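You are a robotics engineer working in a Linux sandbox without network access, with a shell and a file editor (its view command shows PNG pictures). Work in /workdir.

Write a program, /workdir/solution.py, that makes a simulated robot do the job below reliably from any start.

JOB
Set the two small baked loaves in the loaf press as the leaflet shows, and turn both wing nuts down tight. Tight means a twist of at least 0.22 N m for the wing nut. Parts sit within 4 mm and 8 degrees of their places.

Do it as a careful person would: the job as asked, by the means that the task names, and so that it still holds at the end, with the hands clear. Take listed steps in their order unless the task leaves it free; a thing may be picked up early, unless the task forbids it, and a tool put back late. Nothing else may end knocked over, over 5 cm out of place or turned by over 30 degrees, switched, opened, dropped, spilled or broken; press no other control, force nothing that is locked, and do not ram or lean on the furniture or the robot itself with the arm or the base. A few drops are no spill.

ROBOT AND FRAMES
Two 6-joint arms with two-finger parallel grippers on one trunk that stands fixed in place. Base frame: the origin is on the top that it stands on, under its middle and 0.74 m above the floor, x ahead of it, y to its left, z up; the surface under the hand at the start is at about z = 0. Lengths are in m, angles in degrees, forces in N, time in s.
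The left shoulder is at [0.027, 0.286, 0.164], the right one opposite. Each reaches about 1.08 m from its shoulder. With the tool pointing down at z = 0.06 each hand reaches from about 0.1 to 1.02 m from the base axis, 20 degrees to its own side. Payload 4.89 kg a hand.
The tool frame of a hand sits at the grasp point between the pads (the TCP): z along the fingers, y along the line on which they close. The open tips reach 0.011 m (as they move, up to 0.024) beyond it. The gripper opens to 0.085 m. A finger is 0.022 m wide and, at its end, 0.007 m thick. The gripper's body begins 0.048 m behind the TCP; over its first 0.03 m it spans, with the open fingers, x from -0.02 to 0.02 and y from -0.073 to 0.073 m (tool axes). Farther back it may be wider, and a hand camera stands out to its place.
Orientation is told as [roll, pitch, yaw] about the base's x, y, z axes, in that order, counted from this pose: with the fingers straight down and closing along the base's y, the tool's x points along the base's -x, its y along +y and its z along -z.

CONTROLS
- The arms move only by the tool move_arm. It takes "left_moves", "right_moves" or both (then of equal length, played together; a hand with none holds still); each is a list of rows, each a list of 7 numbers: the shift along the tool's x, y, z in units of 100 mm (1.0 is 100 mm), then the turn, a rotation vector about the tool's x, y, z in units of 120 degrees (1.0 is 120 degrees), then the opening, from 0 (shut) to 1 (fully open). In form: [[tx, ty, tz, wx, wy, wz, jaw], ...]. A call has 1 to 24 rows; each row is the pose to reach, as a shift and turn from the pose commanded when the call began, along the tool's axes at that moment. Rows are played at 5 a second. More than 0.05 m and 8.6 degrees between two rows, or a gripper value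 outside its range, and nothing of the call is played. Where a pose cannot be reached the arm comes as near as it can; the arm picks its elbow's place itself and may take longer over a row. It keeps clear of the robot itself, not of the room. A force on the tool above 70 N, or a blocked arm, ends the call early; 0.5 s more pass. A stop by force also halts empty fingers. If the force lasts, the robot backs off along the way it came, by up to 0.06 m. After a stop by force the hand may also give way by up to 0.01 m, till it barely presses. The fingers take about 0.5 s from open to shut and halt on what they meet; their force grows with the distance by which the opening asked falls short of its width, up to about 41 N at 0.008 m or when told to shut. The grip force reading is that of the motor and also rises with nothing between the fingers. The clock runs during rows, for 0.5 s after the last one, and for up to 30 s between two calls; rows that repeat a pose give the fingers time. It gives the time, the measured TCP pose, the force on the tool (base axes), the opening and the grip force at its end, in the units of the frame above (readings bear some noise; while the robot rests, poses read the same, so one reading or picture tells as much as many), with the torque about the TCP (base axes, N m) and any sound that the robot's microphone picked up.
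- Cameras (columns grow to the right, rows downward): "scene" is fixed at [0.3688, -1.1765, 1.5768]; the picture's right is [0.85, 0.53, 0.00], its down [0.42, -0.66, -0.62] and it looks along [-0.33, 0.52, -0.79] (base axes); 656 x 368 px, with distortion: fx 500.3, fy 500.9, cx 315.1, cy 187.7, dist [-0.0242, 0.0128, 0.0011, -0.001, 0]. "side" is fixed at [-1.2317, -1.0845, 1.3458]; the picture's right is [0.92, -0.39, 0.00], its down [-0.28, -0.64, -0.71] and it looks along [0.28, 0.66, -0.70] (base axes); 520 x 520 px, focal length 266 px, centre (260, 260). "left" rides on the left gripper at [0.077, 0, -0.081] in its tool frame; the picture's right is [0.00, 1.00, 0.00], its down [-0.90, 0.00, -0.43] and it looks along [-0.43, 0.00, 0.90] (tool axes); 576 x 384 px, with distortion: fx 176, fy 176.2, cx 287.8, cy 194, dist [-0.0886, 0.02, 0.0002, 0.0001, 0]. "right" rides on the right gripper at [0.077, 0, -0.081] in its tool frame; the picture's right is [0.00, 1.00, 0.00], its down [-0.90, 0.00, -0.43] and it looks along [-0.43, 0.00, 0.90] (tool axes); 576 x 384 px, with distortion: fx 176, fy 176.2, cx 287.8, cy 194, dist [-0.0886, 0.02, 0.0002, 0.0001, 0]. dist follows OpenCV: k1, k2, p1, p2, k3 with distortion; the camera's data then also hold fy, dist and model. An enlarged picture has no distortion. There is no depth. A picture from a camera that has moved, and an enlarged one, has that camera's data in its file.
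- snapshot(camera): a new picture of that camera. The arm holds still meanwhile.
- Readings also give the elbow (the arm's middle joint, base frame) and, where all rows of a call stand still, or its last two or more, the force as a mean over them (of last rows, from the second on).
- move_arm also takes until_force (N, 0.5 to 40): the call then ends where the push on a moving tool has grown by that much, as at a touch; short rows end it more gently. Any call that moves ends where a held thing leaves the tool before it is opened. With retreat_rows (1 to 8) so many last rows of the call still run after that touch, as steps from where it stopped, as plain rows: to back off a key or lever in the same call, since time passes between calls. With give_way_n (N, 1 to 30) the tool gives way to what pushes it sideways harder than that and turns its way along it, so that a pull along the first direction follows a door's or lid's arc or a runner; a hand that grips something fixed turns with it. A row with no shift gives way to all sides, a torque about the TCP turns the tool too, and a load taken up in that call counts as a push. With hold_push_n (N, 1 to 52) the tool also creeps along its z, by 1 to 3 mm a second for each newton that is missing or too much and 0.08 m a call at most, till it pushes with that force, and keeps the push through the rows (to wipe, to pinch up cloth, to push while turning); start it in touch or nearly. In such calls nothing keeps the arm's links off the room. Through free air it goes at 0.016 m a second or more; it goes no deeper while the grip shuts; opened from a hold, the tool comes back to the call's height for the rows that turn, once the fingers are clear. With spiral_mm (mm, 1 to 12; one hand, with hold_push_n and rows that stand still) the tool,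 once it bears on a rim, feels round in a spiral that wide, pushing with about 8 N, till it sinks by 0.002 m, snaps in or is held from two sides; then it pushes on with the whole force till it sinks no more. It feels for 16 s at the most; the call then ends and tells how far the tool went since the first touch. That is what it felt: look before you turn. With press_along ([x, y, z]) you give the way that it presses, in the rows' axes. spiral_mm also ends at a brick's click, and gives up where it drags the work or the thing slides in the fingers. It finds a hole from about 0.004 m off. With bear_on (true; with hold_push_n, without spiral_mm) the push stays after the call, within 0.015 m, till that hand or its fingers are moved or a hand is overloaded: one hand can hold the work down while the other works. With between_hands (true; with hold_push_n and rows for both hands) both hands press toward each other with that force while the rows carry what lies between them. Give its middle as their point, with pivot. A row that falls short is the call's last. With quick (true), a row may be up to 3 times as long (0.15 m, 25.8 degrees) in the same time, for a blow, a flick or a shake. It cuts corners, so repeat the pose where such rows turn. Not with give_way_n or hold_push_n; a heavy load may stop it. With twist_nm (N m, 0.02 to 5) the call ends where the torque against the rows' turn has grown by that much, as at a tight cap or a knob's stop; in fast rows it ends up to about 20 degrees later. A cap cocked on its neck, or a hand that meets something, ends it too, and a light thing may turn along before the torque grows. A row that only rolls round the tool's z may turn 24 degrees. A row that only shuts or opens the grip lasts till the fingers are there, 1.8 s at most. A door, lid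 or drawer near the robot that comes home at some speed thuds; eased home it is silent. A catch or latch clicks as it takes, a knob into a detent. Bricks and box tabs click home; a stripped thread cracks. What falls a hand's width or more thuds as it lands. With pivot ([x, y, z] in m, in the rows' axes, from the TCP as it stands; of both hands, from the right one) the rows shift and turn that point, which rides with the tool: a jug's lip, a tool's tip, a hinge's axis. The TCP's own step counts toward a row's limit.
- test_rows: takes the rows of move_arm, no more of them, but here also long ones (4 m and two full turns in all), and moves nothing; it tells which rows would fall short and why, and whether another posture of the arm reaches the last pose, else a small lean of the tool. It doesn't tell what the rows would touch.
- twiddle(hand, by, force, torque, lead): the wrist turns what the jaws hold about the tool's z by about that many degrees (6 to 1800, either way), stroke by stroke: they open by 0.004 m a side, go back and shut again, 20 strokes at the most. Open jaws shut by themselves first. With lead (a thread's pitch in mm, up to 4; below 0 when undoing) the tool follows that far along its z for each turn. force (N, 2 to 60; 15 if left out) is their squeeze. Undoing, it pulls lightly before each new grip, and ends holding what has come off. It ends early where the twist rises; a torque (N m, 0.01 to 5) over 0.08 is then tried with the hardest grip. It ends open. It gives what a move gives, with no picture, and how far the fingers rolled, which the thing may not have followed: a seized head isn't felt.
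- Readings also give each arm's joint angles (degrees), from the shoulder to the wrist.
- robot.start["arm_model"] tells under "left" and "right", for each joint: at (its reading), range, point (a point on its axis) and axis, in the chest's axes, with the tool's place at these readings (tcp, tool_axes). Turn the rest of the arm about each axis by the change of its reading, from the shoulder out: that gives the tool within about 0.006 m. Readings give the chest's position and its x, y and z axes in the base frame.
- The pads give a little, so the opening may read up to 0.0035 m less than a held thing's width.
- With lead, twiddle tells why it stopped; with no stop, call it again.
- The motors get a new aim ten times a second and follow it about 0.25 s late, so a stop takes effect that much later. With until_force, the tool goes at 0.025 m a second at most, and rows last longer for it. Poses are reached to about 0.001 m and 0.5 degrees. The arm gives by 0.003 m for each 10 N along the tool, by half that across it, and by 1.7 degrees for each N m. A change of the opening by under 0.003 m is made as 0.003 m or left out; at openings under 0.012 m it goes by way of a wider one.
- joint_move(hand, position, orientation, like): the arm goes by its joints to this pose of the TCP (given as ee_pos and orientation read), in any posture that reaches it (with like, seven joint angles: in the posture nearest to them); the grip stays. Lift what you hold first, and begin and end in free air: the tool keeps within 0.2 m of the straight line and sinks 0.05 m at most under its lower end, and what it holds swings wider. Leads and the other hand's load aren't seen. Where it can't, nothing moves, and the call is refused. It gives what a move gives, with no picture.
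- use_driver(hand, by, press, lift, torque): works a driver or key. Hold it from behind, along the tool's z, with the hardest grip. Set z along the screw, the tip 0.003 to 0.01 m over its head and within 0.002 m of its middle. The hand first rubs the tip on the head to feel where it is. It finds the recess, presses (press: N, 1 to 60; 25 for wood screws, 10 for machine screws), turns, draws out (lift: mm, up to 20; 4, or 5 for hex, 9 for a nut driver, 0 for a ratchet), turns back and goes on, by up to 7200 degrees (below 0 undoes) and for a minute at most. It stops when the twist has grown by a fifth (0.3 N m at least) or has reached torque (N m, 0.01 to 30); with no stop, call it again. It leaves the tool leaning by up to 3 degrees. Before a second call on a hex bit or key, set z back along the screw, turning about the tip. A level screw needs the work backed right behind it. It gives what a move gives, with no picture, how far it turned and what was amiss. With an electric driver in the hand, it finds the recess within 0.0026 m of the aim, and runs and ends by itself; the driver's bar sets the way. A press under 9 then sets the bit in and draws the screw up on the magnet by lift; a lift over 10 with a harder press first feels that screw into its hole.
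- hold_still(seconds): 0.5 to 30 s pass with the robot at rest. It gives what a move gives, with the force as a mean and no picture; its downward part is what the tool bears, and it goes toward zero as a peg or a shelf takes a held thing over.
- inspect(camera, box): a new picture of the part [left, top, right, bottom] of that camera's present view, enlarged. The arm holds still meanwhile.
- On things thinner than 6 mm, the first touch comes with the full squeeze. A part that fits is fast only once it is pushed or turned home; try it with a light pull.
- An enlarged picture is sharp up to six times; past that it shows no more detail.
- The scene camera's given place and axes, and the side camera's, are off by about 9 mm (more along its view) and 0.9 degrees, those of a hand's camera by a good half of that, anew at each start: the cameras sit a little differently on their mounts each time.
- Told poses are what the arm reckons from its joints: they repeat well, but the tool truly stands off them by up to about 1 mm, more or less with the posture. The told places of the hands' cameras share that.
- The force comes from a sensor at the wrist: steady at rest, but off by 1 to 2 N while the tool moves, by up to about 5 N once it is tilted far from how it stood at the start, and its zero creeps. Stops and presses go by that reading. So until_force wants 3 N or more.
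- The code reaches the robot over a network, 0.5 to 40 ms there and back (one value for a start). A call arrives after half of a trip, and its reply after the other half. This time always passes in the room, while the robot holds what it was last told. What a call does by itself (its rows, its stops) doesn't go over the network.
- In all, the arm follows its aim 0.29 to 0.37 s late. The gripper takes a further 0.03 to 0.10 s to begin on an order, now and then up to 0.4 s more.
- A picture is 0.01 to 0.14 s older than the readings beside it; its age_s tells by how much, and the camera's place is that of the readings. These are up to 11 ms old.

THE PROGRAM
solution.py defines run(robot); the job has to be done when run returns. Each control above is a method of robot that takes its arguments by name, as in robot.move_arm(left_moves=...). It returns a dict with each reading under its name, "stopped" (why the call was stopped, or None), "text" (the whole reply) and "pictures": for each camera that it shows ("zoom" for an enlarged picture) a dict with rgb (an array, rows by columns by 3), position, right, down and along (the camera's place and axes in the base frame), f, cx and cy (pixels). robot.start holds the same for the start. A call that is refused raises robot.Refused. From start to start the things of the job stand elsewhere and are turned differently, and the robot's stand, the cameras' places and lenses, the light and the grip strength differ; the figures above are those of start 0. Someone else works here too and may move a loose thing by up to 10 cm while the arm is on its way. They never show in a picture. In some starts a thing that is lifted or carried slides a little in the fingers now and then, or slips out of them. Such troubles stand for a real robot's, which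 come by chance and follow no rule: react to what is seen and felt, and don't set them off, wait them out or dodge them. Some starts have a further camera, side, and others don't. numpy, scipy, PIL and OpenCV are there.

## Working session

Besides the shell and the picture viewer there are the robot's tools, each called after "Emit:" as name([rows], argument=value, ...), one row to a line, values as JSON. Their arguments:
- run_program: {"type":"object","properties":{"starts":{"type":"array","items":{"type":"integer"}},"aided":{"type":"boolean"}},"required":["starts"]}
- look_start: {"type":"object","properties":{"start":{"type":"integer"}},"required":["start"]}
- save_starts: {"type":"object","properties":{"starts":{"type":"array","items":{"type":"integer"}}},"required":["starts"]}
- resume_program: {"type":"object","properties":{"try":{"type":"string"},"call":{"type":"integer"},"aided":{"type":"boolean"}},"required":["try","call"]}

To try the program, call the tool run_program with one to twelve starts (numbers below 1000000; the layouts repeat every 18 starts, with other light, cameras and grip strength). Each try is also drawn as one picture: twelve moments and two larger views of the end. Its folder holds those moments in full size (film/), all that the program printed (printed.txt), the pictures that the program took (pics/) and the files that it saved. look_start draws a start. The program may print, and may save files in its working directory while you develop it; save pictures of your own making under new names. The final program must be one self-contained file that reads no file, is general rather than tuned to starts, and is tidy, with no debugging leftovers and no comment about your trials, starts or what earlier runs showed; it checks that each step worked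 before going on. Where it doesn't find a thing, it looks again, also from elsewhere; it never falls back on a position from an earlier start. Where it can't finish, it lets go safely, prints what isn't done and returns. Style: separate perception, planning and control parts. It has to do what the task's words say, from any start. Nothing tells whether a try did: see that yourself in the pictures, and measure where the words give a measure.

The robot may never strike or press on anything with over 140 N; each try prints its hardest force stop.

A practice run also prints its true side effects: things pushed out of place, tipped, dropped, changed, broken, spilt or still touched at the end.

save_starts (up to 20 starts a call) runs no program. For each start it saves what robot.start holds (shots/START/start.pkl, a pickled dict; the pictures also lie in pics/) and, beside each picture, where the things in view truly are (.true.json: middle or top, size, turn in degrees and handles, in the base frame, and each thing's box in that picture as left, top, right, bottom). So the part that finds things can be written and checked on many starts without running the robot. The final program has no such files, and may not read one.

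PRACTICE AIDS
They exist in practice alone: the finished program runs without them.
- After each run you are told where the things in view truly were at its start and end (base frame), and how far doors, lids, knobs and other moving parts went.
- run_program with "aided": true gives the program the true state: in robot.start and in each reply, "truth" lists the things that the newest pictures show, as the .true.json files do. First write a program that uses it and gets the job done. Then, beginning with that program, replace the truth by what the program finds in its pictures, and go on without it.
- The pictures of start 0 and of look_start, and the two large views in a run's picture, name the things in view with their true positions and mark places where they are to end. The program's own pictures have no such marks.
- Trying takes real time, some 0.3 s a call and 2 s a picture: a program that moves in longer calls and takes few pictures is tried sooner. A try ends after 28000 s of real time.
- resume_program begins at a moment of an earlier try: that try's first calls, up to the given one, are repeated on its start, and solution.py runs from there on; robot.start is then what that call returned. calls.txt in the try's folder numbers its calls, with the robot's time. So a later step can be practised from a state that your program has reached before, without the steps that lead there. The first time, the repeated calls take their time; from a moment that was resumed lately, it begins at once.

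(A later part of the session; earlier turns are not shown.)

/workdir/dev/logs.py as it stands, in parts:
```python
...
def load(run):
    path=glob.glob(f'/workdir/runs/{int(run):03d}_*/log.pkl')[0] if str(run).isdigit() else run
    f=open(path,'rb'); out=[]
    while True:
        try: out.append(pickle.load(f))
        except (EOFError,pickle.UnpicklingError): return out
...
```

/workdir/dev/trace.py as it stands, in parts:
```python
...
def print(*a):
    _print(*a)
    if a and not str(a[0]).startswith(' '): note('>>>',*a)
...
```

```bash
cd /workdir && cat src/v_handler.py src/w_screwing.py src/x_job.py
```

```text
def around(kind, T, border):
    """Corners of a box that holds a part and a border round it."""
    low, high = kind.shape.corners.min(0) - border, kind.shape.corners.max(0) + border
    return transform(T, np.array(list(itertools.product(*zip(low, high)))))


class Handler:
    """Takes parts up and sets them into their seats, one at a time."""
    SEEN_SCORE = 0.33
    LOAF_OPENING = 39.5 * MM  # holds a loaf with less force than dents it

    def __init__(self, mover, surveyor, planner):
        self.mover, self.surveyor, self.planner = mover, surveyor, planner
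        self.arms, self.scene = mover.arms, planner.scene
        self.hand = None  # the one that worked last

    def lose(self, thing, why):
        self.scene.lose(thing)
        raise Setback(f"a {thing.kind.name} {why}")

    def refit(self, thing, earlier=()):
        """Takes a close look at a resting part and corrects its pose."""
        view = self.surveyor.look(self.hand, around(thing.kind, thing.pose, 10 * MM))
        hold = thing.resting_belief()
        fit = self.scene.fitted(thing, [view], thing.pose, 4 * MM, hold)
        if fit.score < self.SEEN_SCORE:
            self.lose(thing, "is not where it was")
        thing.pose = self.scene.fitted(thing, [view, *earlier], fit.pose, 1.5 * MM, hold).pose if earlier else fit.pose
        return view

    def pick(self, transfer):
        hand, thing, grip, stance = transfer.hand, transfer.thing, transfer.grip, transfer.pick
        self.hand, thing.pose = hand, thing.pose @ stance.variant

        def tool():
            return levelled(thing.kind, thing.pose) @ grip.tool

        self.mover.park(other(hand))
        self.arms.opening[hand] = stance.opening
        self.mover.travel(hand, stance.above)
        above = self.refit(thing)
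        if distance(tool(), stance.tool) > 5 * MM or turn_between(tool(), stance.tool) > 8:
            raise Setback(f"a {thing.kind.name} lies otherwise than was planned for")
        self.arms.go(hand, moved(tool(), stance.rise - 0.01 * stance.up))
        if self.mover.feel(hand, moved(tool(), 1.5 * MM * stance.up), 6, 5 * MM):
            raise Setback(f"the fingers met something on the way to a {thing.kind.name}")
        self.arms.settle(hand)
        self.refit(thing, [above])
        self.arms.go(hand, tool())
        self.arms.set_jaws(hand, self.LOAF_OPENING if thing.kind is LOAF else 0.0)
        self.mover.load = Load(hand, thing, inverse(tool()) @ thing.pose, grip.width)
        self._check_hold()
        self.mover.slide(hand, Planner.FIRST_LIFT * EZ, 0.01)
        self._check_hold()

    def _check_hold(self):
        """Makes sure that the jaws are still on the part, and moves its record along with the hand."""
        load = self.mover.load
        load.thing.pose = self.arms.pose(load.hand) @ load.in_hand
        gone = "left the tool" in (self.arms.reading["stopped"] or "")
        if gone or (load.thing.kind is not LOAF and abs(self.arms.gap(load.hand) - load.width + MM) > 4.5 * MM):
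            self.mover.load = None
            self.lose(load.thing, "is not between the fingers")

    def _measure_hold(self, view):
        """Corrects the held part's pose in the hand, also if it has slid."""
        load, tool = self.mover.load, view.tool
        thing, guess = load.thing, tool @ load.in_hand
        fit = self.scene.fitted(thing, [view], guess, 2.5 * MM, belief([1.5 * MM, 0.4 * MM, 0.5 * MM], [1.5, 2, 1.5], tool))
        loose = belief([5 * MM, 0.4 * MM, 5 * MM], [2, 8, 2], tool)
        for x, z in ((0, 0), (0, 5), (0, 10), (5, 2), (-5, 2)):
            slid = self.scene.fitted(thing, [view], moved(guess, tool[:3, :3] @ [x * MM, 0, z * MM]), 5 * MM, loose)
            if slid.score > fit.score + 0.06:
                fit = slid
        if fit.score < self.SEEN_SCORE:
            raise Setback(f"a {thing.kind.name} is not seen to be held rightly")
        thing.pose, load.in_hand = fit.pose, inverse(tool) @ fit.pose

    def measure_host(self, seat, view):
        hold = belief([1.5 * MM, 1.5 * MM, 0.15 * MM], [0.1, 0.1, 0.5])
        fit = self.scene.fitted(seat.host, [view], seat.host.pose, 3 * MM, hold)
        if fit.score < self.SEEN_SCORE:
            self.lose(self.scene.base, "is not where it was")
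        seat.host.pose = fit.pose

    def _true_grip(self, seat, planned):
        load = self.mover.load
        return Grip(inverse(unspun(load.in_hand, inverse(planned.tool)) if seat.any_turn else load.in_hand), load.width)

    def place(self, seat, planned, stance):
        """Brings the held part over a seat, lowers it in and lets it go."""
        hand, thing, grip = self.hand, self.mover.load.thing, planned
        soft = thing.kind is LOAF  # has no edges to be measured by while it is held

        def tool(height, aside=(0, 0)):
            return seat.pose @ shift(*aside, height) @ stance.variant @ grip.tool

        try:
            self.mover.travel(hand, stance.above)
        finally:
            self._check_hold()
        for hover in (Planner.PLACE_RISE, 12 * MM if soft else 6 * MM):
            if hover < Planner.PLACE_RISE:
                self.arms.go(hand, tool(seat.entry + hover), 0.01)
                self._check_hold()
                self.arms.settle(hand)
            target = around(thing.kind, seat.pose @ stance.variant, 12 * MM)
            view = self.surveyor.look(hand, np.vstack([target, around(thing.kind, thing.pose, 8 * MM)]))
            if not soft and not seat.rough:
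                self._measure_hold(view)
            if seat.host is not None:
                self.measure_host(seat, view)
            grip = self._true_grip(seat, planned)
        self.arms.go(hand, tool(seat.entry + hover))
        self._check_hold()
        release = seat.release_height(grip)
        self._insert(seat, tool, release, stance.up)
        self.arms.set_jaws(hand, grip.width + Planner.RELEASE_SPARE)
        self.mover.load = None
        thing.pose = moved(thing.pose, stance.up * min(0.0, (seat.pose @ stance.variant - thing.pose)[:3, 3] @ stance.up))
        self.mover.slide(hand, (seat.entry - release + Planner.PLACE_RISE + 0.02) * stance.up, 0.015)
        self.arms.settle(hand)

    def _insert(self, seat, tool, release, up):
        """Lowers the held part to its height of release, feeling round for the way in where it is blocked."""
        hand = self.hand

        def height():
            return (self.arms.pose(hand) - tool(0))[:3, 3] @ up

        goal = release - 1.5 * MM * seat.firm
        for aside in [(0, 0)] + [way[:2] for size in (2.4, 4.5) for way in ring(size, 0, sides=6)]:
            if any(aside):
                self.arms.go(hand, tool(height() + 2.5 * MM, aside))
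                self._check_hold()
            self.mover.feel(hand, tool(goal, aside), 4, 2 * MM)
            self._check_hold()
            if seat.host is None or height() < release + 2 * MM:
                return
        raise Setback(f"a {seat.kind.name} does not go into its place")

    def check_seat(self, seat, thing):
        """Looks whether a part sits in its seat."""
        view = self.surveyor.look(self.hand, around(thing.kind, thing.pose, 15 * MM))
        fit = self.scene.fitted(thing, [view], thing.pose, 3 * MM, belief([2 * MM, 2 * MM, 1 * MM], [2, 2, 5]))
        thing.pose = fit.pose
        if fit.score < self.SEEN_SCORE:
            self.lose(thing, "is not seen in its place")
        offset = transform(inverse(seat.pose), thing.middle) - thing.kind.middle
        tilt = angle(thing.pose[:3, 2], seat.pose[:3, 2])
        if np.linalg.norm(offset) > 4 * MM or min(tilt, 180 - tilt) > 8:
            raise Setback(f"a {thing.kind.name} does not sit right")
        if tilt > 90:
            thing.pose = thing.pose @ thing.kind.symmetries[-1]
        thing.placed, seat.thing = True, thing

    def put_down(self):
        """Sets the held part on a free spot of the board."""
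        load = self.mover.load
        thing, grip = load.thing, Grip(inverse(load.in_hand), load.width)
        self.hand = load.hand
        self.mover.park(other(load.hand))
        reach = self.mover.router.reach(load.hand, [thing])
        for rest in thing.kind.rests:
            for spot in self.planner.spots(thing, rest, np.arange(0, max(rest.period, 1), 30), 0.06)[:24] if rest.usual else ():
                stance = self.planner.leaving(reach, spot, grip)
                if stance and self.mover.way(load.hand, stance.above, [stance.tool]):
                    spot.rough = True
                    return self.place(spot, grip, stance)
        raise Setback(f"there is no room to put a {thing.kind.name} down")

    def withdraw(self):
        """Frees the working hand after a setback."""
        hand = self.hand
        if hand is None:
            return
        if self.mover.load is None and self.arms.opening[hand] < self.arms.gap(hand) + MM:
            self.arms.set_jaws(hand, self.arms.gap(hand) + 0.012)
        if self.arms.aim[hand][2, 3] < 0.2:
            self.mover.slide(hand, 0.045 * EZ)
        self.arms.settle(hand)
        if self.mover.load:
            self._check_hold()
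            if self.scene.base.lost:
                self.surveyor.search(self.scene.base)
            self.put_down()


class Screwing:
    """Turns a wing nut down its stud in half turns, and then tight."""
    PITCH = 1.25 * MM
    DROP = 7 * MM                 # from the first thread down to the washer
    OPENING = 54 * MM
    SEATED, TIGHT = 0.12, 0.55    # N m; the second is well over what the job asks, and does not yet drag the base
    MOST_STROKES, FORK_SWEEP = 16, 87

    def __init__(self, handler, seat):
        self.handler, self.mover, self.arms = handler, handler.mover, handler.arms
        self.seat, self.nut = seat, seat.thing
        self.seated = self.tight = False

    @property
    def axis(self):
        """The frame of the nut when it is down."""
        return self.seat.pose @ shift(z=-self.DROP)

    @property
    def height(self):
        return (inverse(self.axis) @ self.nut.pose)[2, 3]

    @property
    def yaw(self):
        return heading((inverse(self.axis) @ self.nut.pose)[:3, 0])

    def step(self):
        if self.seated:
            self._tighten()
        else:
            self._run_down()

    def _tool(self, grip, yaw):
        return self.axis @ shift(z=max(self.height, 0.0)) @ turn(EZ, yaw) @ grip.tool

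    def _wings_near(self, yaw):
        return yaw + (self.yaw - yaw + 90) % 180 - 90

    def _look(self):
        """Corrects the places of the base and of the nut on its stud."""
        view = self.handler.surveyor.look(self.handler.hand, around(NUT, self.nut.pose, 25 * MM))
        self.handler.measure_host(self.seat, view)
        hold = belief([0.7 * MM, 0.7 * MM, 2 * MM], [1, 1, 15])
        guesses = [self.axis @ shift(z=self.height + rise) @ turn(EZ, self.yaw + yaw) for rise in (0, 3 * MM) for yaw in range(0, 180, 20)]
        fit = max((self.handler.scene.fitted(self.nut, [view], guess, 3 * MM, hold) for guess in guesses), key=lambda fit: fit.score)
        if fit.score < Handler.SEEN_SCORE:
            raise Setback("a wing nut is not seen on its stud")
        self.nut.pose = fit.pose

    def _stand_at_wings(self, grip, opening, yaws, sweep):
        """Brings open fingers down round the nut. Returns the yaws of the tool and of the end of its free turn."""
        frame = self.axis @ shift(z=max(self.height, 0.0))
        for hand, first in self.handler.planner.turnings(frame, grip, opening, yaws, sweep)[:12]:
            self.mover.park(other(hand))
            self.handler.hand, self.arms.opening[hand] = hand, opening
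            yaw = self._wings_near(first - 89)
            above = moved(self._tool(grip, yaw), 0.035 * EZ)
            if self.mover.way(hand, above, [self._tool(grip, a) for a in [yaw, *np.linspace(first, first - sweep, 4)]]):
                break
        else:
            raise Setback("no hand has room to turn a wing nut")
        self.mover.travel(hand, above)
        self._look()
        if abs(self._wings_near(yaw) - yaw) > 15:
            raise Setback("a wing nut stands otherwise than was planned for")
        yaw = self._wings_near(yaw)
        self.arms.go(hand, moved(self._tool(grip, yaw), 0.025 * EZ))
        if self.mover.feel(hand, self._tool(grip, yaw), 6, 5 * MM):
            raise Setback("the fingers met something on the way to a wing nut")
        return yaw, first - sweep

    def _turn(self, grip, first, last, step, **options):
        yaws = np.linspace(first, last, int(np.ceil(abs(last - first) / step)) + 2)[1:]
        return self.arms.play(self.handler.hand, [self._tool(grip, yaw) for yaw in yaws], **options)

    def _leave(self):
        self.mover.slide(self.handler.hand, 0.035 * EZ)
        self.arms.settle(self.handler.hand)
        self._look()

    def _run_down(self):
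        """Turns the nut by its wing tips until it meets the washer. The first strokes press it onto the thread."""
        yaw, last = self._stand_at_wings(SCREWING_GRIP, self.OPENING, range(0, 360, 15), 180)
        hand, pressed = self.handler.hand, 2 * (self.height > self.DROP - 2.5 * MM)
        for stroke in range(self.MOST_STROKES):
            self.arms.set_jaws(hand, 0.0)
            if abs(self.arms.gap(hand) - SCREWING_GRIP.width) > 4 * MM:
                raise Setback("a wing nut is not between the fingers")
            options = {"hold_push_n": 5} if stroke < pressed else {"twist_nm": self.SEATED}
            stopped = self._turn(SCREWING_GRIP, yaw, last, 8, **options)
            lower = max(self.height - self.PITCH * (yaw - last) / 360, 0.0)
            wings = heading((inverse(self.axis) @ self.arms.pose(hand) @ inverse(SCREWING_GRIP.tool))[:3, 0])
            self.nut.pose = self.axis @ shift(z=lower) @ turn(EZ, wings)
            self.arms.set_jaws(hand, self.OPENING)
            if stopped:
                break
            yaw = last + 180
            self._turn(SCREWING_GRIP, last, yaw, 20)
        self._leave()
        self.seated = bool(stopped) and self.height < 2 * MM
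        if not self.seated:
            raise Setback("a wing nut does not come down on its washer")

    def _tighten(self):
        """Turns the nut on in small steps, with its wings between the fingers as in a fork, until it is tight."""
        yaw, last = self._stand_at_wings(FORK_GRIP, FORK_GRIP.width, (self.yaw, self.yaw + 180), self.FORK_SWEEP)
        hand = self.handler.hand
        self.arms.rest()
        zero, twist = self.arms.torque(hand)[2], 0.0
        for step in itertools.chain([24], itertools.repeat(3)):
            if twist >= self.TIGHT or yaw - step < last or self._turn(FORK_GRIP, yaw, yaw - step, 6):
                break
            yaw, twist = yaw - step, self.arms.torque(hand)[2] - zero
        self._turn(FORK_GRIP, yaw, yaw + 18, 6)
        self._leave()
        self.tight = twist >= self.TIGHT and self.height < 2 * MM
        if not self.tight:
            self.seated = twist > self.SEATED
            raise Setback("a wing nut is not yet tight")


# ======================================================================================
# The job
# ======================================================================================

class Unfinished(Exception):
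    """A step of the job cannot be done."""


class Job:
    ATTEMPTS = 12
    TRANSFERS_TRIED = 15

    def __init__(self, robot):
        start = robot.start
        chest = pose(np.array(start["chest axes"]).T, start["chest position"])
        kinematics = {hand: Kinematics(start["arm_model"][hand], chest) for hand in HANDS}
        self.arms = Arms(robot)
        self.scene = Scene([arm.points[0] for arm in kinematics.values()])
        self.planner = Planner(Router(kinematics, self.scene))
        self.mover = Mover(self.arms, self.planner.router)
        self.surveyor = Surveyor(self.mover, {hand: HandCamera(self.arms, hand) for hand in HANDS}, self.scene)
        self.handler = Handler(self.mover, self.surveyor, self.planner)
        self.doubts = collections.Counter()
        self.seats = {}

    def persist(self, step, done):
        """Repeats a step until it is done. After each setback it frees the hand, and now and then it looks round."""
        setbacks, shaken = 0, False
        while not done():
            try:
                if shaken:
                    self.handler.withdraw()
                    if self.surveyor.calibrated and setbacks % 3 == 0:
                        self.surveyor.refresh()
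                    shaken = False
                if self.surveyor.calibrated and self.scene.base.lost:
                    self.surveyor.search(self.scene.base)
                step()
            except Setback as setback:
                setbacks, shaken = setbacks + 1, True
                print(f"Setback: {setback}.")
                if setbacks == self.ATTEMPTS:
                    raise Unfinished(setback) from setback

    def carry_out(self, transfers):
        """Carries out the first of the transfers for which there are ways, and returns it; or None."""
        transfer = next(filter(self.mover.rehearses, itertools.islice(transfers, self.TRANSFERS_TRIED)), None)
        if transfer:
            self.doubts[transfer.thing, transfer.hand, id(transfer.grip)] += 1
            self.handler.pick(transfer)
            self.handler.place(transfer.seat, transfer.grip, transfer.place)
        return transfer

    def _steady_base(self):
        base = self.scene.base
        if not self.planner.base_is_steady(base) and self.carry_out(self.planner.steadyings(base)):
            self.handler.refit(base)
        base.placed = True

    def _fill_one(self, seats):
        empty = [seat for seat in seats if seat.thing is None]
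        loose = [thing for thing in self.scene.of_kind(empty[0].kind) if not thing.placed]
        for thing in loose:
            if thing.lost:
                self.surveyor.search(thing)

        def cost(transfer):
            doubts = self.doubts[transfer.thing, transfer.hand, id(transfer.grip)]
            return transfer.cost + 0.5 * doubts + 0.2 * (transfer.hand != self.handler.hand)

        transfer = self.carry_out(sorted((transfer for thing in loose for transfer in self.planner.transfers(thing, empty)), key=cost))
        if transfer:
            self.handler.check_seat(transfer.seat, transfer.thing)
        elif not self.carry_out(transfer for thing in loose for transfer in self.planner.stagings(thing, empty)):
            raise Setback(f"no hand can take a {loose[0].kind.name} where it lies")

    def fill(self, seats):
        """Puts a part into each of the seats."""
        self.seats[seats[0].kind.name] = seats
        self.persist(lambda: self._fill_one(seats), lambda: all(seat.thing for seat in seats))

    def placed(self, kind):
        return [seat.thing for seat in self.seats[kind.name]]

    def fasten(self):
        """Runs both nuts down before either is tightened, so that the bar comes down evenly."""
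        nuts = [Screwing(self.handler, seat) for seat in self.seats[NUT.name]]
        for nut in nuts:
            self.persist(nut.step, lambda: nut.seated)
        for nut in nuts:
            self.persist(nut.step, lambda: nut.tight)

    def steps(self):
        """The leaflet's steps in their order, each with its name."""
        base, sides = self.scene.base, (-1, 1)
        return [
            ("finding the parts", lambda: self.persist(self.surveyor.survey, lambda: self.surveyor.calibrated)),
            ("setting the base level", lambda: self.persist(self._steady_base, lambda: base.placed)),
            ("the moulds", lambda: self.fill([mould_seat(base, side) for side in sides])),
            ("the loaves", lambda: self.fill([loaf_seat(mould) for mould in self.placed(MOULD)])),
            ("the pressing plates", lambda: self.fill([plate_seat(mould) for mould in self.placed(MOULD)])),
            ("the spacers", lambda: self.fill([spacer_seat(plate) for plate in self.placed(PLATE)])),
            ("the bar", lambda: self.fill([bar_seat(base)])),
            ("the washers", lambda: self.fill([washer_seat(base, side) for side in sides])),
            ("the wing nuts", lambda: self.fill([nut_seat(base, side) for side in sides])),
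            ("tightening the wing nuts", self.fasten),
        ]

    def clear_hands(self):
        """Puts down whatever is held, and takes both hands up out of the way."""
        for step in (self.handler.withdraw, *(functools.partial(self.mover.park, hand) for hand in HANDS)):
            try:
                step()
            except Setback as setback:
                print(f"While clearing the hands: {setback}.")


def run(robot):
    job = Job(robot)
    steps = job.steps()
    try:
        while steps:
            steps[0][1]()
            steps.pop(0)
        print("The loaves are in the press, and both wing nuts are tight.")
    except Unfinished as reason:
        print(f"Not done, because {reason}: {', '.join(name for name, _ in steps)}.")
    job.clear_hands()
```

```bash
cd /workdir && cat dev/trace.py dev/rec.py dev/build.py dev/ed.py dev/fl.py dev/pics.py dev/sb.py
```

```text
import time,sys,pickle,traceback
_R=[None]; _LOG=open('notes.txt','w')
def note(*a,loud=False):
    t=_R[0].last.get('t',0) if _R[0] else 0
    line=f"{t:5.0f} #{_R[0].n} "+' '.join(str(x) for x in a); _LOG.write(line+'\n'); _LOG.flush()
np.set_printoptions(precision=1,suppress=True,linewidth=200)
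NAMES={'base':'base','bar':'bar','mould':'mould','plate':'plate','loaf':'baked loaf','spacer':'spacer','washer':'washer','wing nut':'nut'}
def true_err(kind,T):
    tr=[t for t in _R[0].truth if NAMES[kind.name] in t['name'] and 'leaflet' not in t['name']]
    if not tr: return '-'
    m=transform(T,kind.middle); c=min(tr,key=lambda t:np.linalg.norm(m-t['centre']))
    tilt=angle(T[:3,2],EZ); tilt=min(tilt,180-tilt) if kind.flips else tilt
    return f"err{(m-c['centre'])*1e3} yaw{(heading(T[:3,0])-c['yaw']+90)%180-90 if kind.turns==2 else 0:.1f} tilt{tilt:.1f}/{c['tilt']}"
def wrap(cls,name,before=None,after=None):
    f=getattr(cls,name)
    def g(self,*a,**k):
        if before: before(self,*a,**k)
        r=f(self,*a,**k)
        if after: after(self,r,*a,**k)
        return r
    setattr(cls,name,g)
_FITS=open('fits.pkl','wb')
def _fitted(s,r,thing,views,guess,reach,hold):
    who=sys._getframe(2).f_code.co_name; v=views[0]
    pickle.dump(dict(n=_R[0].n-1,who=who,kind=thing.kind.name,guess=guess,pose=r.pose,score=r.score,seen=r.seen,reach=reach,hold=hold,cam=v.camera,tool=v.tool,f=v.f,centre=v.centre,green=v.green,nviews=len(views),things=[(t.kind.name,t.pose,t is thing) for t in s.known()],leaflet=s.leaflet,board=s.board),_FITS); _FITS.flush()
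    if not(who=='_measure_hold' and reach>3*MM) and who!='<genexpr>': note('  fit',who,thing.kind.name,f'{r.score:.2f} seen{r.seen:.2f} d',difference(r.pose,guess)*np.r_[[1e3]*3,[57.3]*3],true_err(thing.kind,r.pose))
wrap(Scene,'fitted',after=_fitted)
wrap(Handler,'pick',before=lambda s,t:note('PICK',t.thing.kind.name,t.hand,t.thing.middle*1e3,f'cost {t.grip.cost:.1f}+{t.pick.cost:.1f}+{t.place.cost:.1f} tilt {angle(t.pick.tool[:3,2],-EZ):.0f}/{angle(t.place.tool[:3,2],-EZ):.0f}','STAGE'*(t.seat.host is None)),
     after=lambda s,r,t:note('  held gap',round(s.arms.gap(s.hand)*1e3,1),'N',s.arms.squeeze(s.hand),'F',s.arms.force(s.hand)))
wrap(Handler,'_measure_hold',before=lambda s,v:setattr(s,'_b',s.mover.load.in_hand),after=lambda s,r,v:note('  in hand d',difference(s.mover.load.in_hand,s._b)*np.r_[[1e3]*3,[57.3]*3]))
wrap(Handler,'put_down',before=lambda s:note('PUT DOWN'))
wrap(Mover,'feel',before=lambda s,h,*a:setattr(s,'_f',s.arms.force(h)),after=lambda s,r,h,T,*a:note('  feel',r,'left',(s.arms.pose(h)-T)[:3,3]*1e3,'dF',s.arms.force(h)-s._f))
wrap(Mover,'rehearses',after=lambda s,r,t:r or note('  rehearsal fails',t.thing.kind.name,t.hand,round(t.cost,1)))
wrap(Arms,'can_play',after=lambda s,r,h,p:r or note('  cannot play',_R[0].text[:150]))
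wrap(Surveyor,'search',before=lambda s,t:note('SEARCH',t.kind.name,None if t.pose is None else t.middle*1e3),after=lambda s,r,t:note('  found',t.middle*1e3,true_err(t.kind,t.pose)))
wrap(Surveyor,'refresh',before=lambda s:note('REFRESH'),after=lambda s,r:note('  lost',[t.kind.name for t in s.scene.things if t.lost]))
wrap(Surveyor,'survey',after=lambda s,r:note('SURVEYED',[t.kind.name for t in s.scene.things if t.lost],[(s.cameras[h].mount-s.cameras[h].told_mount)[:3,3]*1e3 for h in HANDS]))
wrap(Screwing,'_look',after=lambda s,r:note('  nut height',round(s.height*1e3,1),'yaw',round(s.yaw),true_err(NUT,s.nut.pose)))
wrap(Screwing,'_turn',after=lambda s,r,g,a,b,step,**k:step<20 and note('  turn',round(a),round(b),k or '',(r or '')[-30:],'tw',s.arms.torque(s.handler.hand)[2],'F',s.arms.force(s.handler.hand),'h',round(s.height*1e3,1),'gap',round(s.arms.gap(s.handler.hand)*1e3,1)))
_print=print
def print(*a):
    _print(*a)
    if a and not str(a[0]).startswith(' '): note('>>>',*a)
_run=run
def run(robot):
    t0=time.time(); _R[0]=robot=Recorder(robot)
    try: _run(robot)
    except Exception: traceback.print_exc(file=_LOG); _print(traceback.format_exc(limit=-1,chain=False)[-300:])
    note('END real',round(time.time()-t0))
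class Recorder:
    """dev only: logs every call and reply to log.pkl (pictures as PNG bytes)"""
    def __init__(s,robot):
        s._r=robot; s.start=robot.start; s.Refused=robot.Refused; s.f=open('log.pkl','wb'); s.tag=None; s.n=0; s.truth=[]; s.last={}
        s._put('start',{},robot.start)
    def _put(s,name,kw,r):
        import pickle,cv2
        q={k:v for k,v in r.items() if k!='pictures'}
        if r.get('pictures'): s.truth=r.get('truth') or []
        s.text=r.get('text','')
        if 't' in r: s.last=q
        q['pictures']={c:{**{k:v for k,v in p.items() if k!='rgb'},'png':cv2.imencode('.png',p['rgb'])[1].tobytes()} for c,p in r.get('pictures',{}).items()}
        pickle.dump(dict(name=name,kw=kw,reply=q,tag=s.tag,n=s.n),s.f); s.f.flush(); s.n+=1
    def __getattr__(s,name):
        def call(**kw):
            r=getattr(s._r,name)(**kw); s._put(name,kw,r); return r
        return call
"""build.py [extra.py ...]: solution.py = src/* (+ recorder and extras for dev)"""
import glob,sys,re
s=''.join(open(f).read() for f in sorted(glob.glob('/workdir/src/[a-z]_*.py')))
s=re.sub(r'\n{4,}','\n\n\n',s)
if len(sys.argv)>1:
    s+='\n\n'+open('/workdir/dev/rec.py').read()
    for f in sys.argv[1:]: s+='\n\n'+open(f).read()
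open('/workdir/solution.py','w').write(s); compile(s,'solution.py','exec'); print(s.count('\n'),'lines')
def sub(p,*pairs):
    p=p if p.startswith('/') else '/workdir/'+p
    s=open(p).read()
    for a,b in pairs:
        assert a in s,(p,a)
        s=s.replace(a,b)
    open(p,'w').write(s)
def between(p,a,b,new):
    p=p if p.startswith('/') else '/workdir/'+p
    s=open(p).read(); i=s.index(a); j=s.index(b,i+1) if b else len(s); open(p,'w').write(s[:i]+new+s[j:])
import sys; sys.path.insert(0,'/workdir/dev')
from logs import *
import glob,re,pickle
exec(re.sub(r'\n{4,}','\n\n\n',''.join(open(f).read() for f in sorted(glob.glob('/workdir/src/[a-z]_*.py')))))
np.set_printoptions(precision=1,suppress=True,linewidth=200)
KN={k.name:k for k in KINDS}
NAMES={'base':'base','bar':'bar','mould':'mould','plate':'plate','loaf':'baked loaf','spacer':'spacer','washer':'washer','wing nut':'nut'}
def fits(run):
    F=[]; f=open(f'/workdir/runs/{run}/fits.pkl','rb')
    while True:
        try: F.append(pickle.load(f))
        except Exception: return F
def truth(e,kind,T):
    tr=[t for t in e['reply'].get('truth') or [] if NAMES[kind.name] in t['name'] and 'leaflet' not in t['name']]
    m=transform(T,kind.middle)
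    return min(tr,key=lambda t:np.linalg.norm(m-t['centre'])) if tr else None
def view_of(L,q,gap=None):
    p=pic(L[q['n']]); v=View(p['rgb'],q['f'],q['centre'],q['tool'],inverse(q['tool'])@q['cam']); v.green=q['green']
    hand=L[q['n']]['kw']['camera']
    if gap is None: gap=next(e['reply'][hand+'_finger_gap'] for e in L[q['n']::-1] if hand+'_finger_gap' in e['reply'])
    v.add_screen(hand_shape(round(gap,3)),v.tool); v.gap=gap
    return v
def scene_of(q):
    S=Scene([]); S.board,S.leaflet=q['board'],q['leaflet']; S.things=[Thing(KN[k],T) for k,T,_ in q['things']]
    me=[t for t,(_,_,m) in zip(S.things,q['things']) if m]
    return S,(me[0] if me else None)
"""pics.py RUNDIR n1 n2 ...: sheet of the zoom pictures at these calls (or range a-b), with last fits drawn"""
import sys; sys.path.insert(0,'/workdir/dev')
from logs import *
exec(open('/workdir/solution.py').read().split('class Recorder')[0])
import pickle
run=sys.argv[1]; L=load(f'/workdir/runs/{run}/log.pkl'); want=[]
draw='-n' not in sys.argv
for a in sys.argv[2:]:
    if a=='-n': continue
    want+=list(range(int(a.split('-')[0]),int(a.split('-')[-1])+1))
F=[]; f=open(f'/workdir/runs/{run}/fits.pkl','rb')
while True:
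    try: F.append(pickle.load(f))
    except Exception: break
KN={k.name:k for k in KINDS}; ims=[];lab=[]
for n in want:
    if n<len(L) and 'zoom' in L[n]['reply'].get('pictures',{}):
        im=pic(L[n])['rgb'].copy(); im=cv2.resize(im,None,fx=1,fy=1); best={}
        for q in F:
            if q['n']==n and (q['kind'] not in best or q['score']>best[q['kind']]['score']+0.06): best[q['kind']]=q
        for q in best.values() if draw else ():
            v=View(im,q['f'],q['centre'],np.eye(4),q['cam']); P,_=KN[q['kind']].shape.outline(transform(inverse(q['pose']),v.eye))
            for p in v.project(transform(q['pose'],P))[0]: cv2.circle(im,(int(p[0]*8),int(p[1]*8)),6,(255,0,255),-1,cv2.LINE_AA,3)
        ims.append(im); lab.append(f"{n} "+' '.join(f"{q['kind']} {q['score']:.2f}" for q in best.values()))
sheet(ims,'/tmp/s.png',cols=3 if len(ims)>4 else 2,size=(528,352) if len(ims)>4 else (720,480),labels=lab)
"""sb.py RUN [before] [after]: the notes round each setback"""
import sys,re
L=[l.rstrip()[:170] for l in open(f'/workdir/runs/{sys.argv[1]}/notes.txt') if 'cannot play' not in l]
b=int(sys.argv[2]) if len(sys.argv)>2 else 3; a=int(sys.argv[3]) if len(sys.argv)>3 else 0; most=int(sys.argv[4]) if len(sys.argv)>4 else 6
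idx=[i for i,l in enumerate(L) if 'Setback' in l][:most]; show=set()
for i in idx:
    show|=set(range(max(0,i-b),min(len(L),i+a+1))); p=[j for j in range(i) if 'PICK' in L[j]]; show|=set(p[-1:])
for i in sorted(show): print(L[i])
```

```bash
cd /workdir && cat dev/mock.py; cat /tmp/l1.py; ls runs | tail -30; cat dev/logs.py
```

```text
"""mock.py STARTS: runs the job's logic and planning on a kinematic stand-in (no pictures)"""
exec(open('/workdir/dev/sv.py').read())
import pickle,sys,traceback
SC=pickle.load(open('/workdir/dev/scenes.pkl','rb')); KN={k.name:k for k in KINDS}
class Mock:
    Refused=KeyboardInterrupt
    def __init__(s,n):
        s.start=pickle.load(open(f'/workdir/shots/{n%18}/start.pkl','rb')); s.r={k:v for k,v in s.start.items() if k!='pictures'}; s.r['stopped']=None; s.r['text']=''; s.rows=0; s.calls=0
        s.T={h:pose(rpy2R(s.r[h+'_orientation']),s.r[h+'_ee_pos']) for h in HANDS}; s.width=0; s.tw=0
    def test_rows(s,**k):
        assert all(len(v)<=24 for v in k.values()); return {'text':'every row is in reach'}
    def move_arm(s,**k):
        s.calls+=1; s.r['stopped']=None
        for h in HANDS:
            R=k.get(h+'_moves')
            if R:
                assert 1<=len(R)<=24; R=np.array(R); s.rows+=len(R); prev=np.eye(4)
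                for r in R:
                    T=pose(spin(np.radians(r[3:6]*120)),r[:3]*.1); d=(inverse(prev)@T); roll=angle(d[:3,2],EZ)<.3 and distance(T,prev)<.003
                    assert distance(T,prev)<=0.05 and turn_between(T,prev)<=(24 if roll else 8.6),(distance(T,prev),turn_between(T,prev)); prev=T
                s.T[h]=s.T[h]@T; s.r[h+'_ee_pos']=s.T[h][:3,3].tolist(); s.r[h+'_orientation']=Rotation.from_matrix(s.T[h][:3,:3]@R0).as_euler('xyz',degrees=True).tolist()
                s.r[h+'_finger_gap']=max(R[-1,6]*.085,s.width if R[-1,6]==0 else 0)
                if 'twist_nm' in k:
                    s.tw+=1
                    if s.tw%12==0: s.r['stopped']='the torque grew'
                s.r[h+'_ft_torque']=[0,0,s.r[h+'_ft_torque'][2]+.05]
        return dict(s.r)
    def hold_still(s,seconds): s.calls+=1; return dict(s.r)
def mock_job(n,scene=None):
    m=Mock(n); job=Job(m); S=scene or SC[n]
    class V:
        def __init__(s,h): s.tool=job.arms.pose(h)
        def add_screen(s,*a): pass
    job.surveyor.look=lambda h,*a,**k:V(h)
    job.scene.fitted=lambda thing,views,guess,reach,hold:Fit(guess,0.7,1)
    def survey():
        job.surveyor.overlook(); job.scene.board,job.scene.leaflet=S['board'],S['leaf']
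        bar=[T for k,T in S['things'] if k=='bar'][0]
        for h in HANDS:
            job.mover.park(other(h))
            for yaw,lean in job.surveyor.CALIBRATION_SIGHTS: job.surveyor.stand_over(h,bar[:3,3],job.surveyor.SIDES[h]*yaw,lean,.26)
        for k,T in S['things']: job.scene.record([t for t in job.scene.of_kind(KN[k]) if t.lost][0],T)
        job.surveyor.calibrated=True
    job.surveyor.survey=survey; job.surveyor.refresh=lambda:None; job.ATTEMPTS=2
    pick=job.handler.pick; job.line=''
    def p(t):
        m.width=t.grip.width; job.line+=f' {t.thing.kind.name[:3]}:{t.hand[0]}'+(f'({t.cost:.1f},{angle(t.pick.tool[:3,2],-EZ):.0f}/{angle(t.place.tool[:3,2],-EZ):.0f})' if t.cost>1.2 else '')+('*' if t.seat.host is None else '')
        if t.thing.kind is BASE: job.line+=f'[{difference(t.seat.pose@t.place.variant,t.thing.pose)[:2].round(3)} {min(turn_between(t.seat.pose@v,t.thing.pose) for v in t.seat.variants):.0f}]'
        pick(t)
    job.handler.pick=p
    return m,job
if __name__=='__main__':
  for n in map(int,sys.argv[1:]):
    m,job=mock_job(n); t0=time.time()
    try:
        for name,step in job.steps(): step()
        job.clear_hands()
    except Unfinished as e: print('   UNFINISHED',name,e)
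    except Exception: traceback.print_exc(limit=-3)
    print(n,job.line,'| rows',m.rows,'calls',m.calls,'cpu',round(time.time()-t0),flush=True)
import sys,pickle,numpy as np
np.set_printoptions(precision=4,suppress=True,linewidth=200)
f=open(sys.argv[1]+'/log.pkl','rb'); L=[]
while True:
    try: L.append(pickle.load(f))
    except EOFError: break
a,b=int(sys.argv[2]),int(sys.argv[3]); h=sys.argv[4] if len(sys.argv)>4 else 'left'
for e in L[a:b]:
    r=e['reply']; kw=dict(e['kw']); rows=kw.pop(h+'_moves',None); kw.pop('left_moves',None); kw.pop('right_moves',None)
    print(e['n'],e['name'],kw,'rows',None if rows is None else (len(rows),np.array(rows[-1])),'t',r.get('t'),r.get(h+'_ee_pos'),r.get(h+'_orientation'),r.get(h+'_contact_force'),r.get(h+'_finger_gap'),(r.get('stopped') or '')[:150])
008_start22
008_start23
008_start24
008_start25
008_start26
008_start30
008_start31
008_start33
009_start0
009_start6
009_start7
010_start0
010_start1
010_start6
011_start0
011_start1
011_start6
012_start0
012_start1
012_start3
012_start6
013_start0
014_start0
015_start36
015_start38
015_start39
015_start40
015_start42
015_start43
016_start36
import pickle,cv2,numpy as np,glob
def load(run):
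    path=glob.glob(f'/workdir/runs/{int(run):03d}_*/log.pkl')[0] if str(run).isdigit() else run
    f=open(path,'rb'); out=[]
    while True:
        try: out.append(pickle.load(f))
        except (EOFError,pickle.UnpicklingError): return out
def pic(e,cam='zoom'):
    p=dict(e['reply']['pictures'][cam]); p['rgb']=cv2.imdecode(np.frombuffer(p['png'],np.uint8),1); return p
def sheet(ims,out,cols=3,size=(576,384),labels=None):
    from PIL import Image
    w,h=size; M=np.zeros((h*((len(ims)+cols-1)//cols),w*cols,3),np.uint8)
    for k,i in enumerate(ims):
        s=min(w/i.shape[1],h/i.shape[0]); i=cv2.resize(i,(int(i.shape[1]*s),int(i.shape[0]*s)),interpolation=cv2.INTER_AREA if s<1 else cv2.INTER_CUBIC)
        if labels: cv2.putText(i,str(labels[k]),(3,13),0,0.45,(255,255,0),1,cv2.LINE_AA)
        M[(k//cols)*h:(k//cols)*h+i.shape[0],(k%cols)*w:(k%cols)*w+i.shape[1]]=i
    Image.fromarray(M).save(out)
```

```bash
cd /workdir && grep -n "wing nut\|Setback\|held gap\|PUT" runs/015_start38/notes.txt | grep -v "cannot play" | cut -c1-170 | sed -n 20,110p
```

```text
378:  585 #628 SEARCH wing nut [415.8  80.9  23.2]
380:  612 #652 PICK wing nut left [345.6 -88.6  20.7] cost 0.5+0.9+2.3 tilt 30/60 
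381:  619 #656   fit refit wing nut 0.81 seen1.00 d [ 1.1 -2.7  0.  15.9  2.2  0.9] err[ 0.8 -0.1  0.7] yaw-0.1 tilt90.0/90
383:  624 #660   fit refit wing nut 0.84 seen1.00 d [ 0.   0.  -0.  -0.1  0.3  0. ] err[ 0.8 -0.1  0.6] yaw-0.1 tilt90.3/90
384:  624 #660   fit refit wing nut 0.83 seen1.00 d [-0.2 -0.  -0.  -0.   0.2  0.1] err[ 0.6 -0.1  0.5] yaw-0.1 tilt90.5/90
385:  628 #663   held gap 41.7 N 39.7 F [-0.7 -0.8  0.2]
386:  636 #668   fit _measure_hold wing nut 0.88 seen0.98 d [ 0.1  0.1 -0.3 -0.7 -0.3 -0.5] err[ 1.   0.3 -0.1] yaw0.3 tilt1.0/1
389:  638 #671   fit _measure_hold wing nut 0.90 seen0.98 d [ 0.  -0.  -0.  -0.1 -0.1  0. ] err[ 0.9  0.6 -0.2] yaw0.8 tilt0.1/1
393:  646 #677   fit check_seat wing nut 0.89 seen1.00 d [ 0.1  0.1  0.7  0.  -0.3  0.2] err[0.7 0.5 0.4] yaw-0.1 tilt0.3/0
394:  646 #678 PICK wing nut left [411.6  78.9  20.7] cost 0.0+0.2+3.7 tilt 14/75 
395:  652 #682   fit refit wing nut 0.37 seen1.00 d [-0.8  0.3 -0.   8.2 -0.9  0.5] err[-1.2  0.1  0.5] yaw2.0 tilt90.0/124
397:  657 #686   fit refit wing nut 0.42 seen1.00 d [  1.2  -0.6  -0.  -13.9  -1.   -6.5] err[0.2 0.7 0.1] yaw-4.5 tilt92.3/124
398:  657 #686   fit refit wing nut 0.42 seen1.00 d [ 0.2 -0.   0.   0.1 -1.8  1.1] err[ 0.4  0.4 -0.2] yaw-3.7 tilt94.0/124
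399:  661 #689   held gap 42.3 N 38.9 F [ 0.7 -1.2 -1.4]
400:  669 #694   fit _measure_hold wing nut 0.49 seen0.95 d [  0.7  -0.8  -2.2 -10.4  -3.5  -1.5] err[ 0.3  0.9 -1.3] yaw6.8 tilt10.9/28
403:  672 #697   fit _measure_hold wing nut 0.80 seen0.94 d [ 0.2 -0.   0.   0.1 -0.7 -1.8] err[1.  0.3 0. ] yaw3.5 tilt0.6/2
406:  672 #697 >>> Setback: a base is not where it was.
411:  720 #755 PUT DOWN
413:  746 #773 PICK wing nut right [ 250.8 -125.8   20.5] cost 0.0+0.2+3.7 tilt 15/75 
414:  752 #777   fit refit wing nut 0.77 seen1.00 d [ -2.   -1.5   0.    8.7 -15.2   1.4] err[ 0.6 -0.4  0.5] yaw0.7 tilt90.4/90
416:  758 #781   fit refit wing nut 0.84 seen1.00 d [-0.5 -0.   0.1 -0.7  0.6 -0.7] err[ 0.2 -0.4  0.5] yaw0.1 tilt90.7/90
417:  758 #781   fit refit wing nut 0.79 seen1.00 d [ 0.2 -0.2 -0.1 -0.3 -0.2 -0.2] err[ 0.5 -0.5  0.3] yaw0.1 tilt91.1/90
418:  760 #783 >>> Setback: a wing nut is not between the fingers.
421:  790 #824 PICK wing nut right [ 230.5 -158.4   20.5] cost 0.0+0.2+3.7 tilt 13/75 
422:  801 #828   fit refit wing nut 0.78 seen1.00 d [-0.  -0.2  0.   1.3 -0.9 -1. ] err[ 0.5 -0.5  0.3] yaw-0.3 tilt89.5/90
424:  806 #832   fit refit wing nut 0.81 seen1.00 d [ 0.1 -0.2  0.1 -0.6 -0.7 -0.9] err[ 0.5 -0.5  0.3] yaw-1.0 tilt90.1/90
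425:  806 #832   fit refit wing nut 0.80 seen1.00 d [-0.   0.1  0.1  0.5 -0.4  0.5] err[ 0.5 -0.5  0.3] yaw-0.4 tilt90.5/90
426:  810 #835   held gap 41.1 N 39.3 F [ 0.   0.3 -2.2]
427:  816 #838 >>> Setback: a wing nut is not between the fingers.
428:  819 #841 SEARCH wing nut [244.8 -30.3 184.5]
444:  859 #906   rehearsal fails wing nut right 6.3
445:  859 #907 PICK wing nut right [ 124.5 -199.2    8.5] cost 0.8+3.1+2.4 tilt 30/60 
446:  871 #911   fit refit wing nut 0.84 seen1.00 d [-0.  -0.2 -0.   0.1  0.2  0.8] err[ 0.3 -0.4  0.5] yaw0.2 tilt89.5/90
448:  875 #913 >>> Setback: the fingers met something on the way to a wing nut.
449:  878 #917 PICK wing nut right [ 124.3 -199.4    8.5] cost 0.5+3.3+2.4 tilt 29/60 
450:  888 #922   fit refit wing nut 0.84 seen1.00 d [-0.2  0.5  0.  -0.5 -0.2 -0.4] err[0.2 0.1 0.4] yaw-0.0 tilt90.0/90
452:  892 #924 >>> Setback: the fingers met something on the way to a wing nut.
460:  896 #933 >>> Setback: the right hand finds no free way.
461:  899 #937 PICK wing nut right [ 124.2 -198.9    8.4] cost 0.5+3.3+2.4 tilt 30/60 
462:  902 #941   fit refit wing nut 0.84 seen1.00 d [ 0.1  0.1  0.  -0.3 -0.1  0.1] err[0.3 0.2 0.4] yaw0.1 tilt90.4/90
464:  907 #943 >>> Setback: the fingers met something on the way to a wing nut.
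465:  910 #947 PICK wing nut right [ 124.3 -198.8    8.4] cost 0.3+2.7+3.8 tilt 15/75 
466:  919 #952   fit refit wing nut 0.74 seen1.00 d [ 0.1 -0.5 -0.   0.3 -0.5  0.6] err[ 0.3 -0.3  0.4] yaw0.6 tilt90.0/90
468:  924 #954 >>> Setback: the fingers met something on the way to a wing nut.
471:  954 #995 PICK wing nut right [ 124.2 -199.2    8.1] cost 0.8+3.1+2.4 tilt 31/60 
472:  965 #999   fit refit wing nut 0.85 seen1.00 d [ 0.4 -0.2 -0.   0.5  0.3  1.1] err[ 0.4 -0.4  0.2] yaw0.4 tilt90.4/90
474:  969 #1001 >>> Setback: the fingers met something on the way to a wing nut.
475:  972 #1005 PICK wing nut right [ 124.4 -199.4    8.2] cost 1.8+3.8+1.4 tilt 45/45 
476:  977 #1009   fit refit wing nut 0.77 seen1.00 d [-0.1 -0.   0.  -0.2 -0.5  0.1] err[ 0.3 -0.4  0.2] yaw0.6 tilt90.5/90
478:  981 #1011 >>> Setback: the fingers met something on the way to a wing nut.
479:  984 #1015 PICK wing nut right [ 124.3 -199.4    8.2] cost 1.5+4.1+1.4 tilt 46/45 
480:  994 #1020   fit refit wing nut 0.85 seen1.00 d [ 0.2  0.8  0.  -0.1 -0.1 -0.4] err[0.5 0.4 0.2] yaw0.1 tilt90.6/90
482:  998 #1022 >>> Setback: the fingers met something on the way to a wing nut.
483:  998 #1022 >>> Not done, because the fingers met something on the way to a wing nut: the wing nuts, tightening the wing nuts.
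```

```bash
cd /workdir && for n in 0 1 2 3 4 5 6 7 8 9 10 11 12 13 14 15 16 17; do python3 - <<EOF
import json,glob
f=sorted(glob.glob('shots/$n/pics/*scene*.true.json'))[0]
T=json.load(open(f)); T=T if isinstance(T,list) else T.get('things',T)
print($n,[([round(c*1e3) for c in t['centre']],round(t['yaw']),round(t['tilt'])) for t in T if 'nut' in t['name']],[([round(c*1e3) for c in t['centre']],round(t['yaw'])) for t in T if 'board' in t['name']])
EOF
done
```

```text
0 [([470, 65, 23], -90, 0), ([439, 44, 20], -88, 90)] [([365, 45, 13], -90)]
1 [([334, -165, 21], 89, 90), ([378, -175, 21], 34, 90)] [([365, 45, 13], -90)]
2 [([346, -89, 21], 97, 90), ([418, 80, 21], -35, 90)] [([315, 95, 13], -90)]
3 [([449, 63, 21], 104, 90), ([493, -38, 21], 137, 90)] [([365, 45, 13], -90)]
4 [([321, 161, 20], 43, 90), ([360, -42, 20], 90, 90)] [([365, -5, 13], -90)]
5 [([411, 112, 23], -90, 0), ([329, -84, 21], -65, 90)] []
6 [([458, 45, 20], 28, 90), ([336, 244, 20], 164, 90)] [([365, 45, 13], -90)]
7 [([370, 15, 23], -90, 0), ([370, -61, 23], -90, 0)] [([265, -5, 13], -90)]
8 [([470, -35, 23], -90, 0), ([473, -93, 21], 82, 90)] [([365, -55, 13], -90)]
9 [([470, 65, 23], -90, 0), ([464, 9, 21], 85, 90)] [([365, 45, 13], -90)]
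10 [([459, 47, 21], 163, 90), ([454, -11, 21], -168, 90)] [([365, 45, 13], -90)]
11 [([405, 15, 21], 30, 90), ([358, 286, 21], -114, 90)] []
12 [([489, 83, 21], 8, 90), ([492, 25, 21], 49, 90)] [([365, 45, 13], -90)]
13 [([350, 216, 20], -2, 90), ([471, 64, 20], 91, 90)] [([365, 45, 13], -90)]
14 [([276, 106, 21], -112, 90), ([302, -163, 21], -100, 90)] [([315, -5, 13], -90)]
15 [([327, 20, 21], -178, 90), ([348, 127, 21], 86, 90)] [([365, 45, 13], -90)]
16 [([479, 78, 21], 83, 90), ([470, -11, 23], -90, 0)] []
17 [([352, 200, 21], -173, 90), ([458, 70, 21], -123, 90)] [([359, 34, 13], -89)]
```

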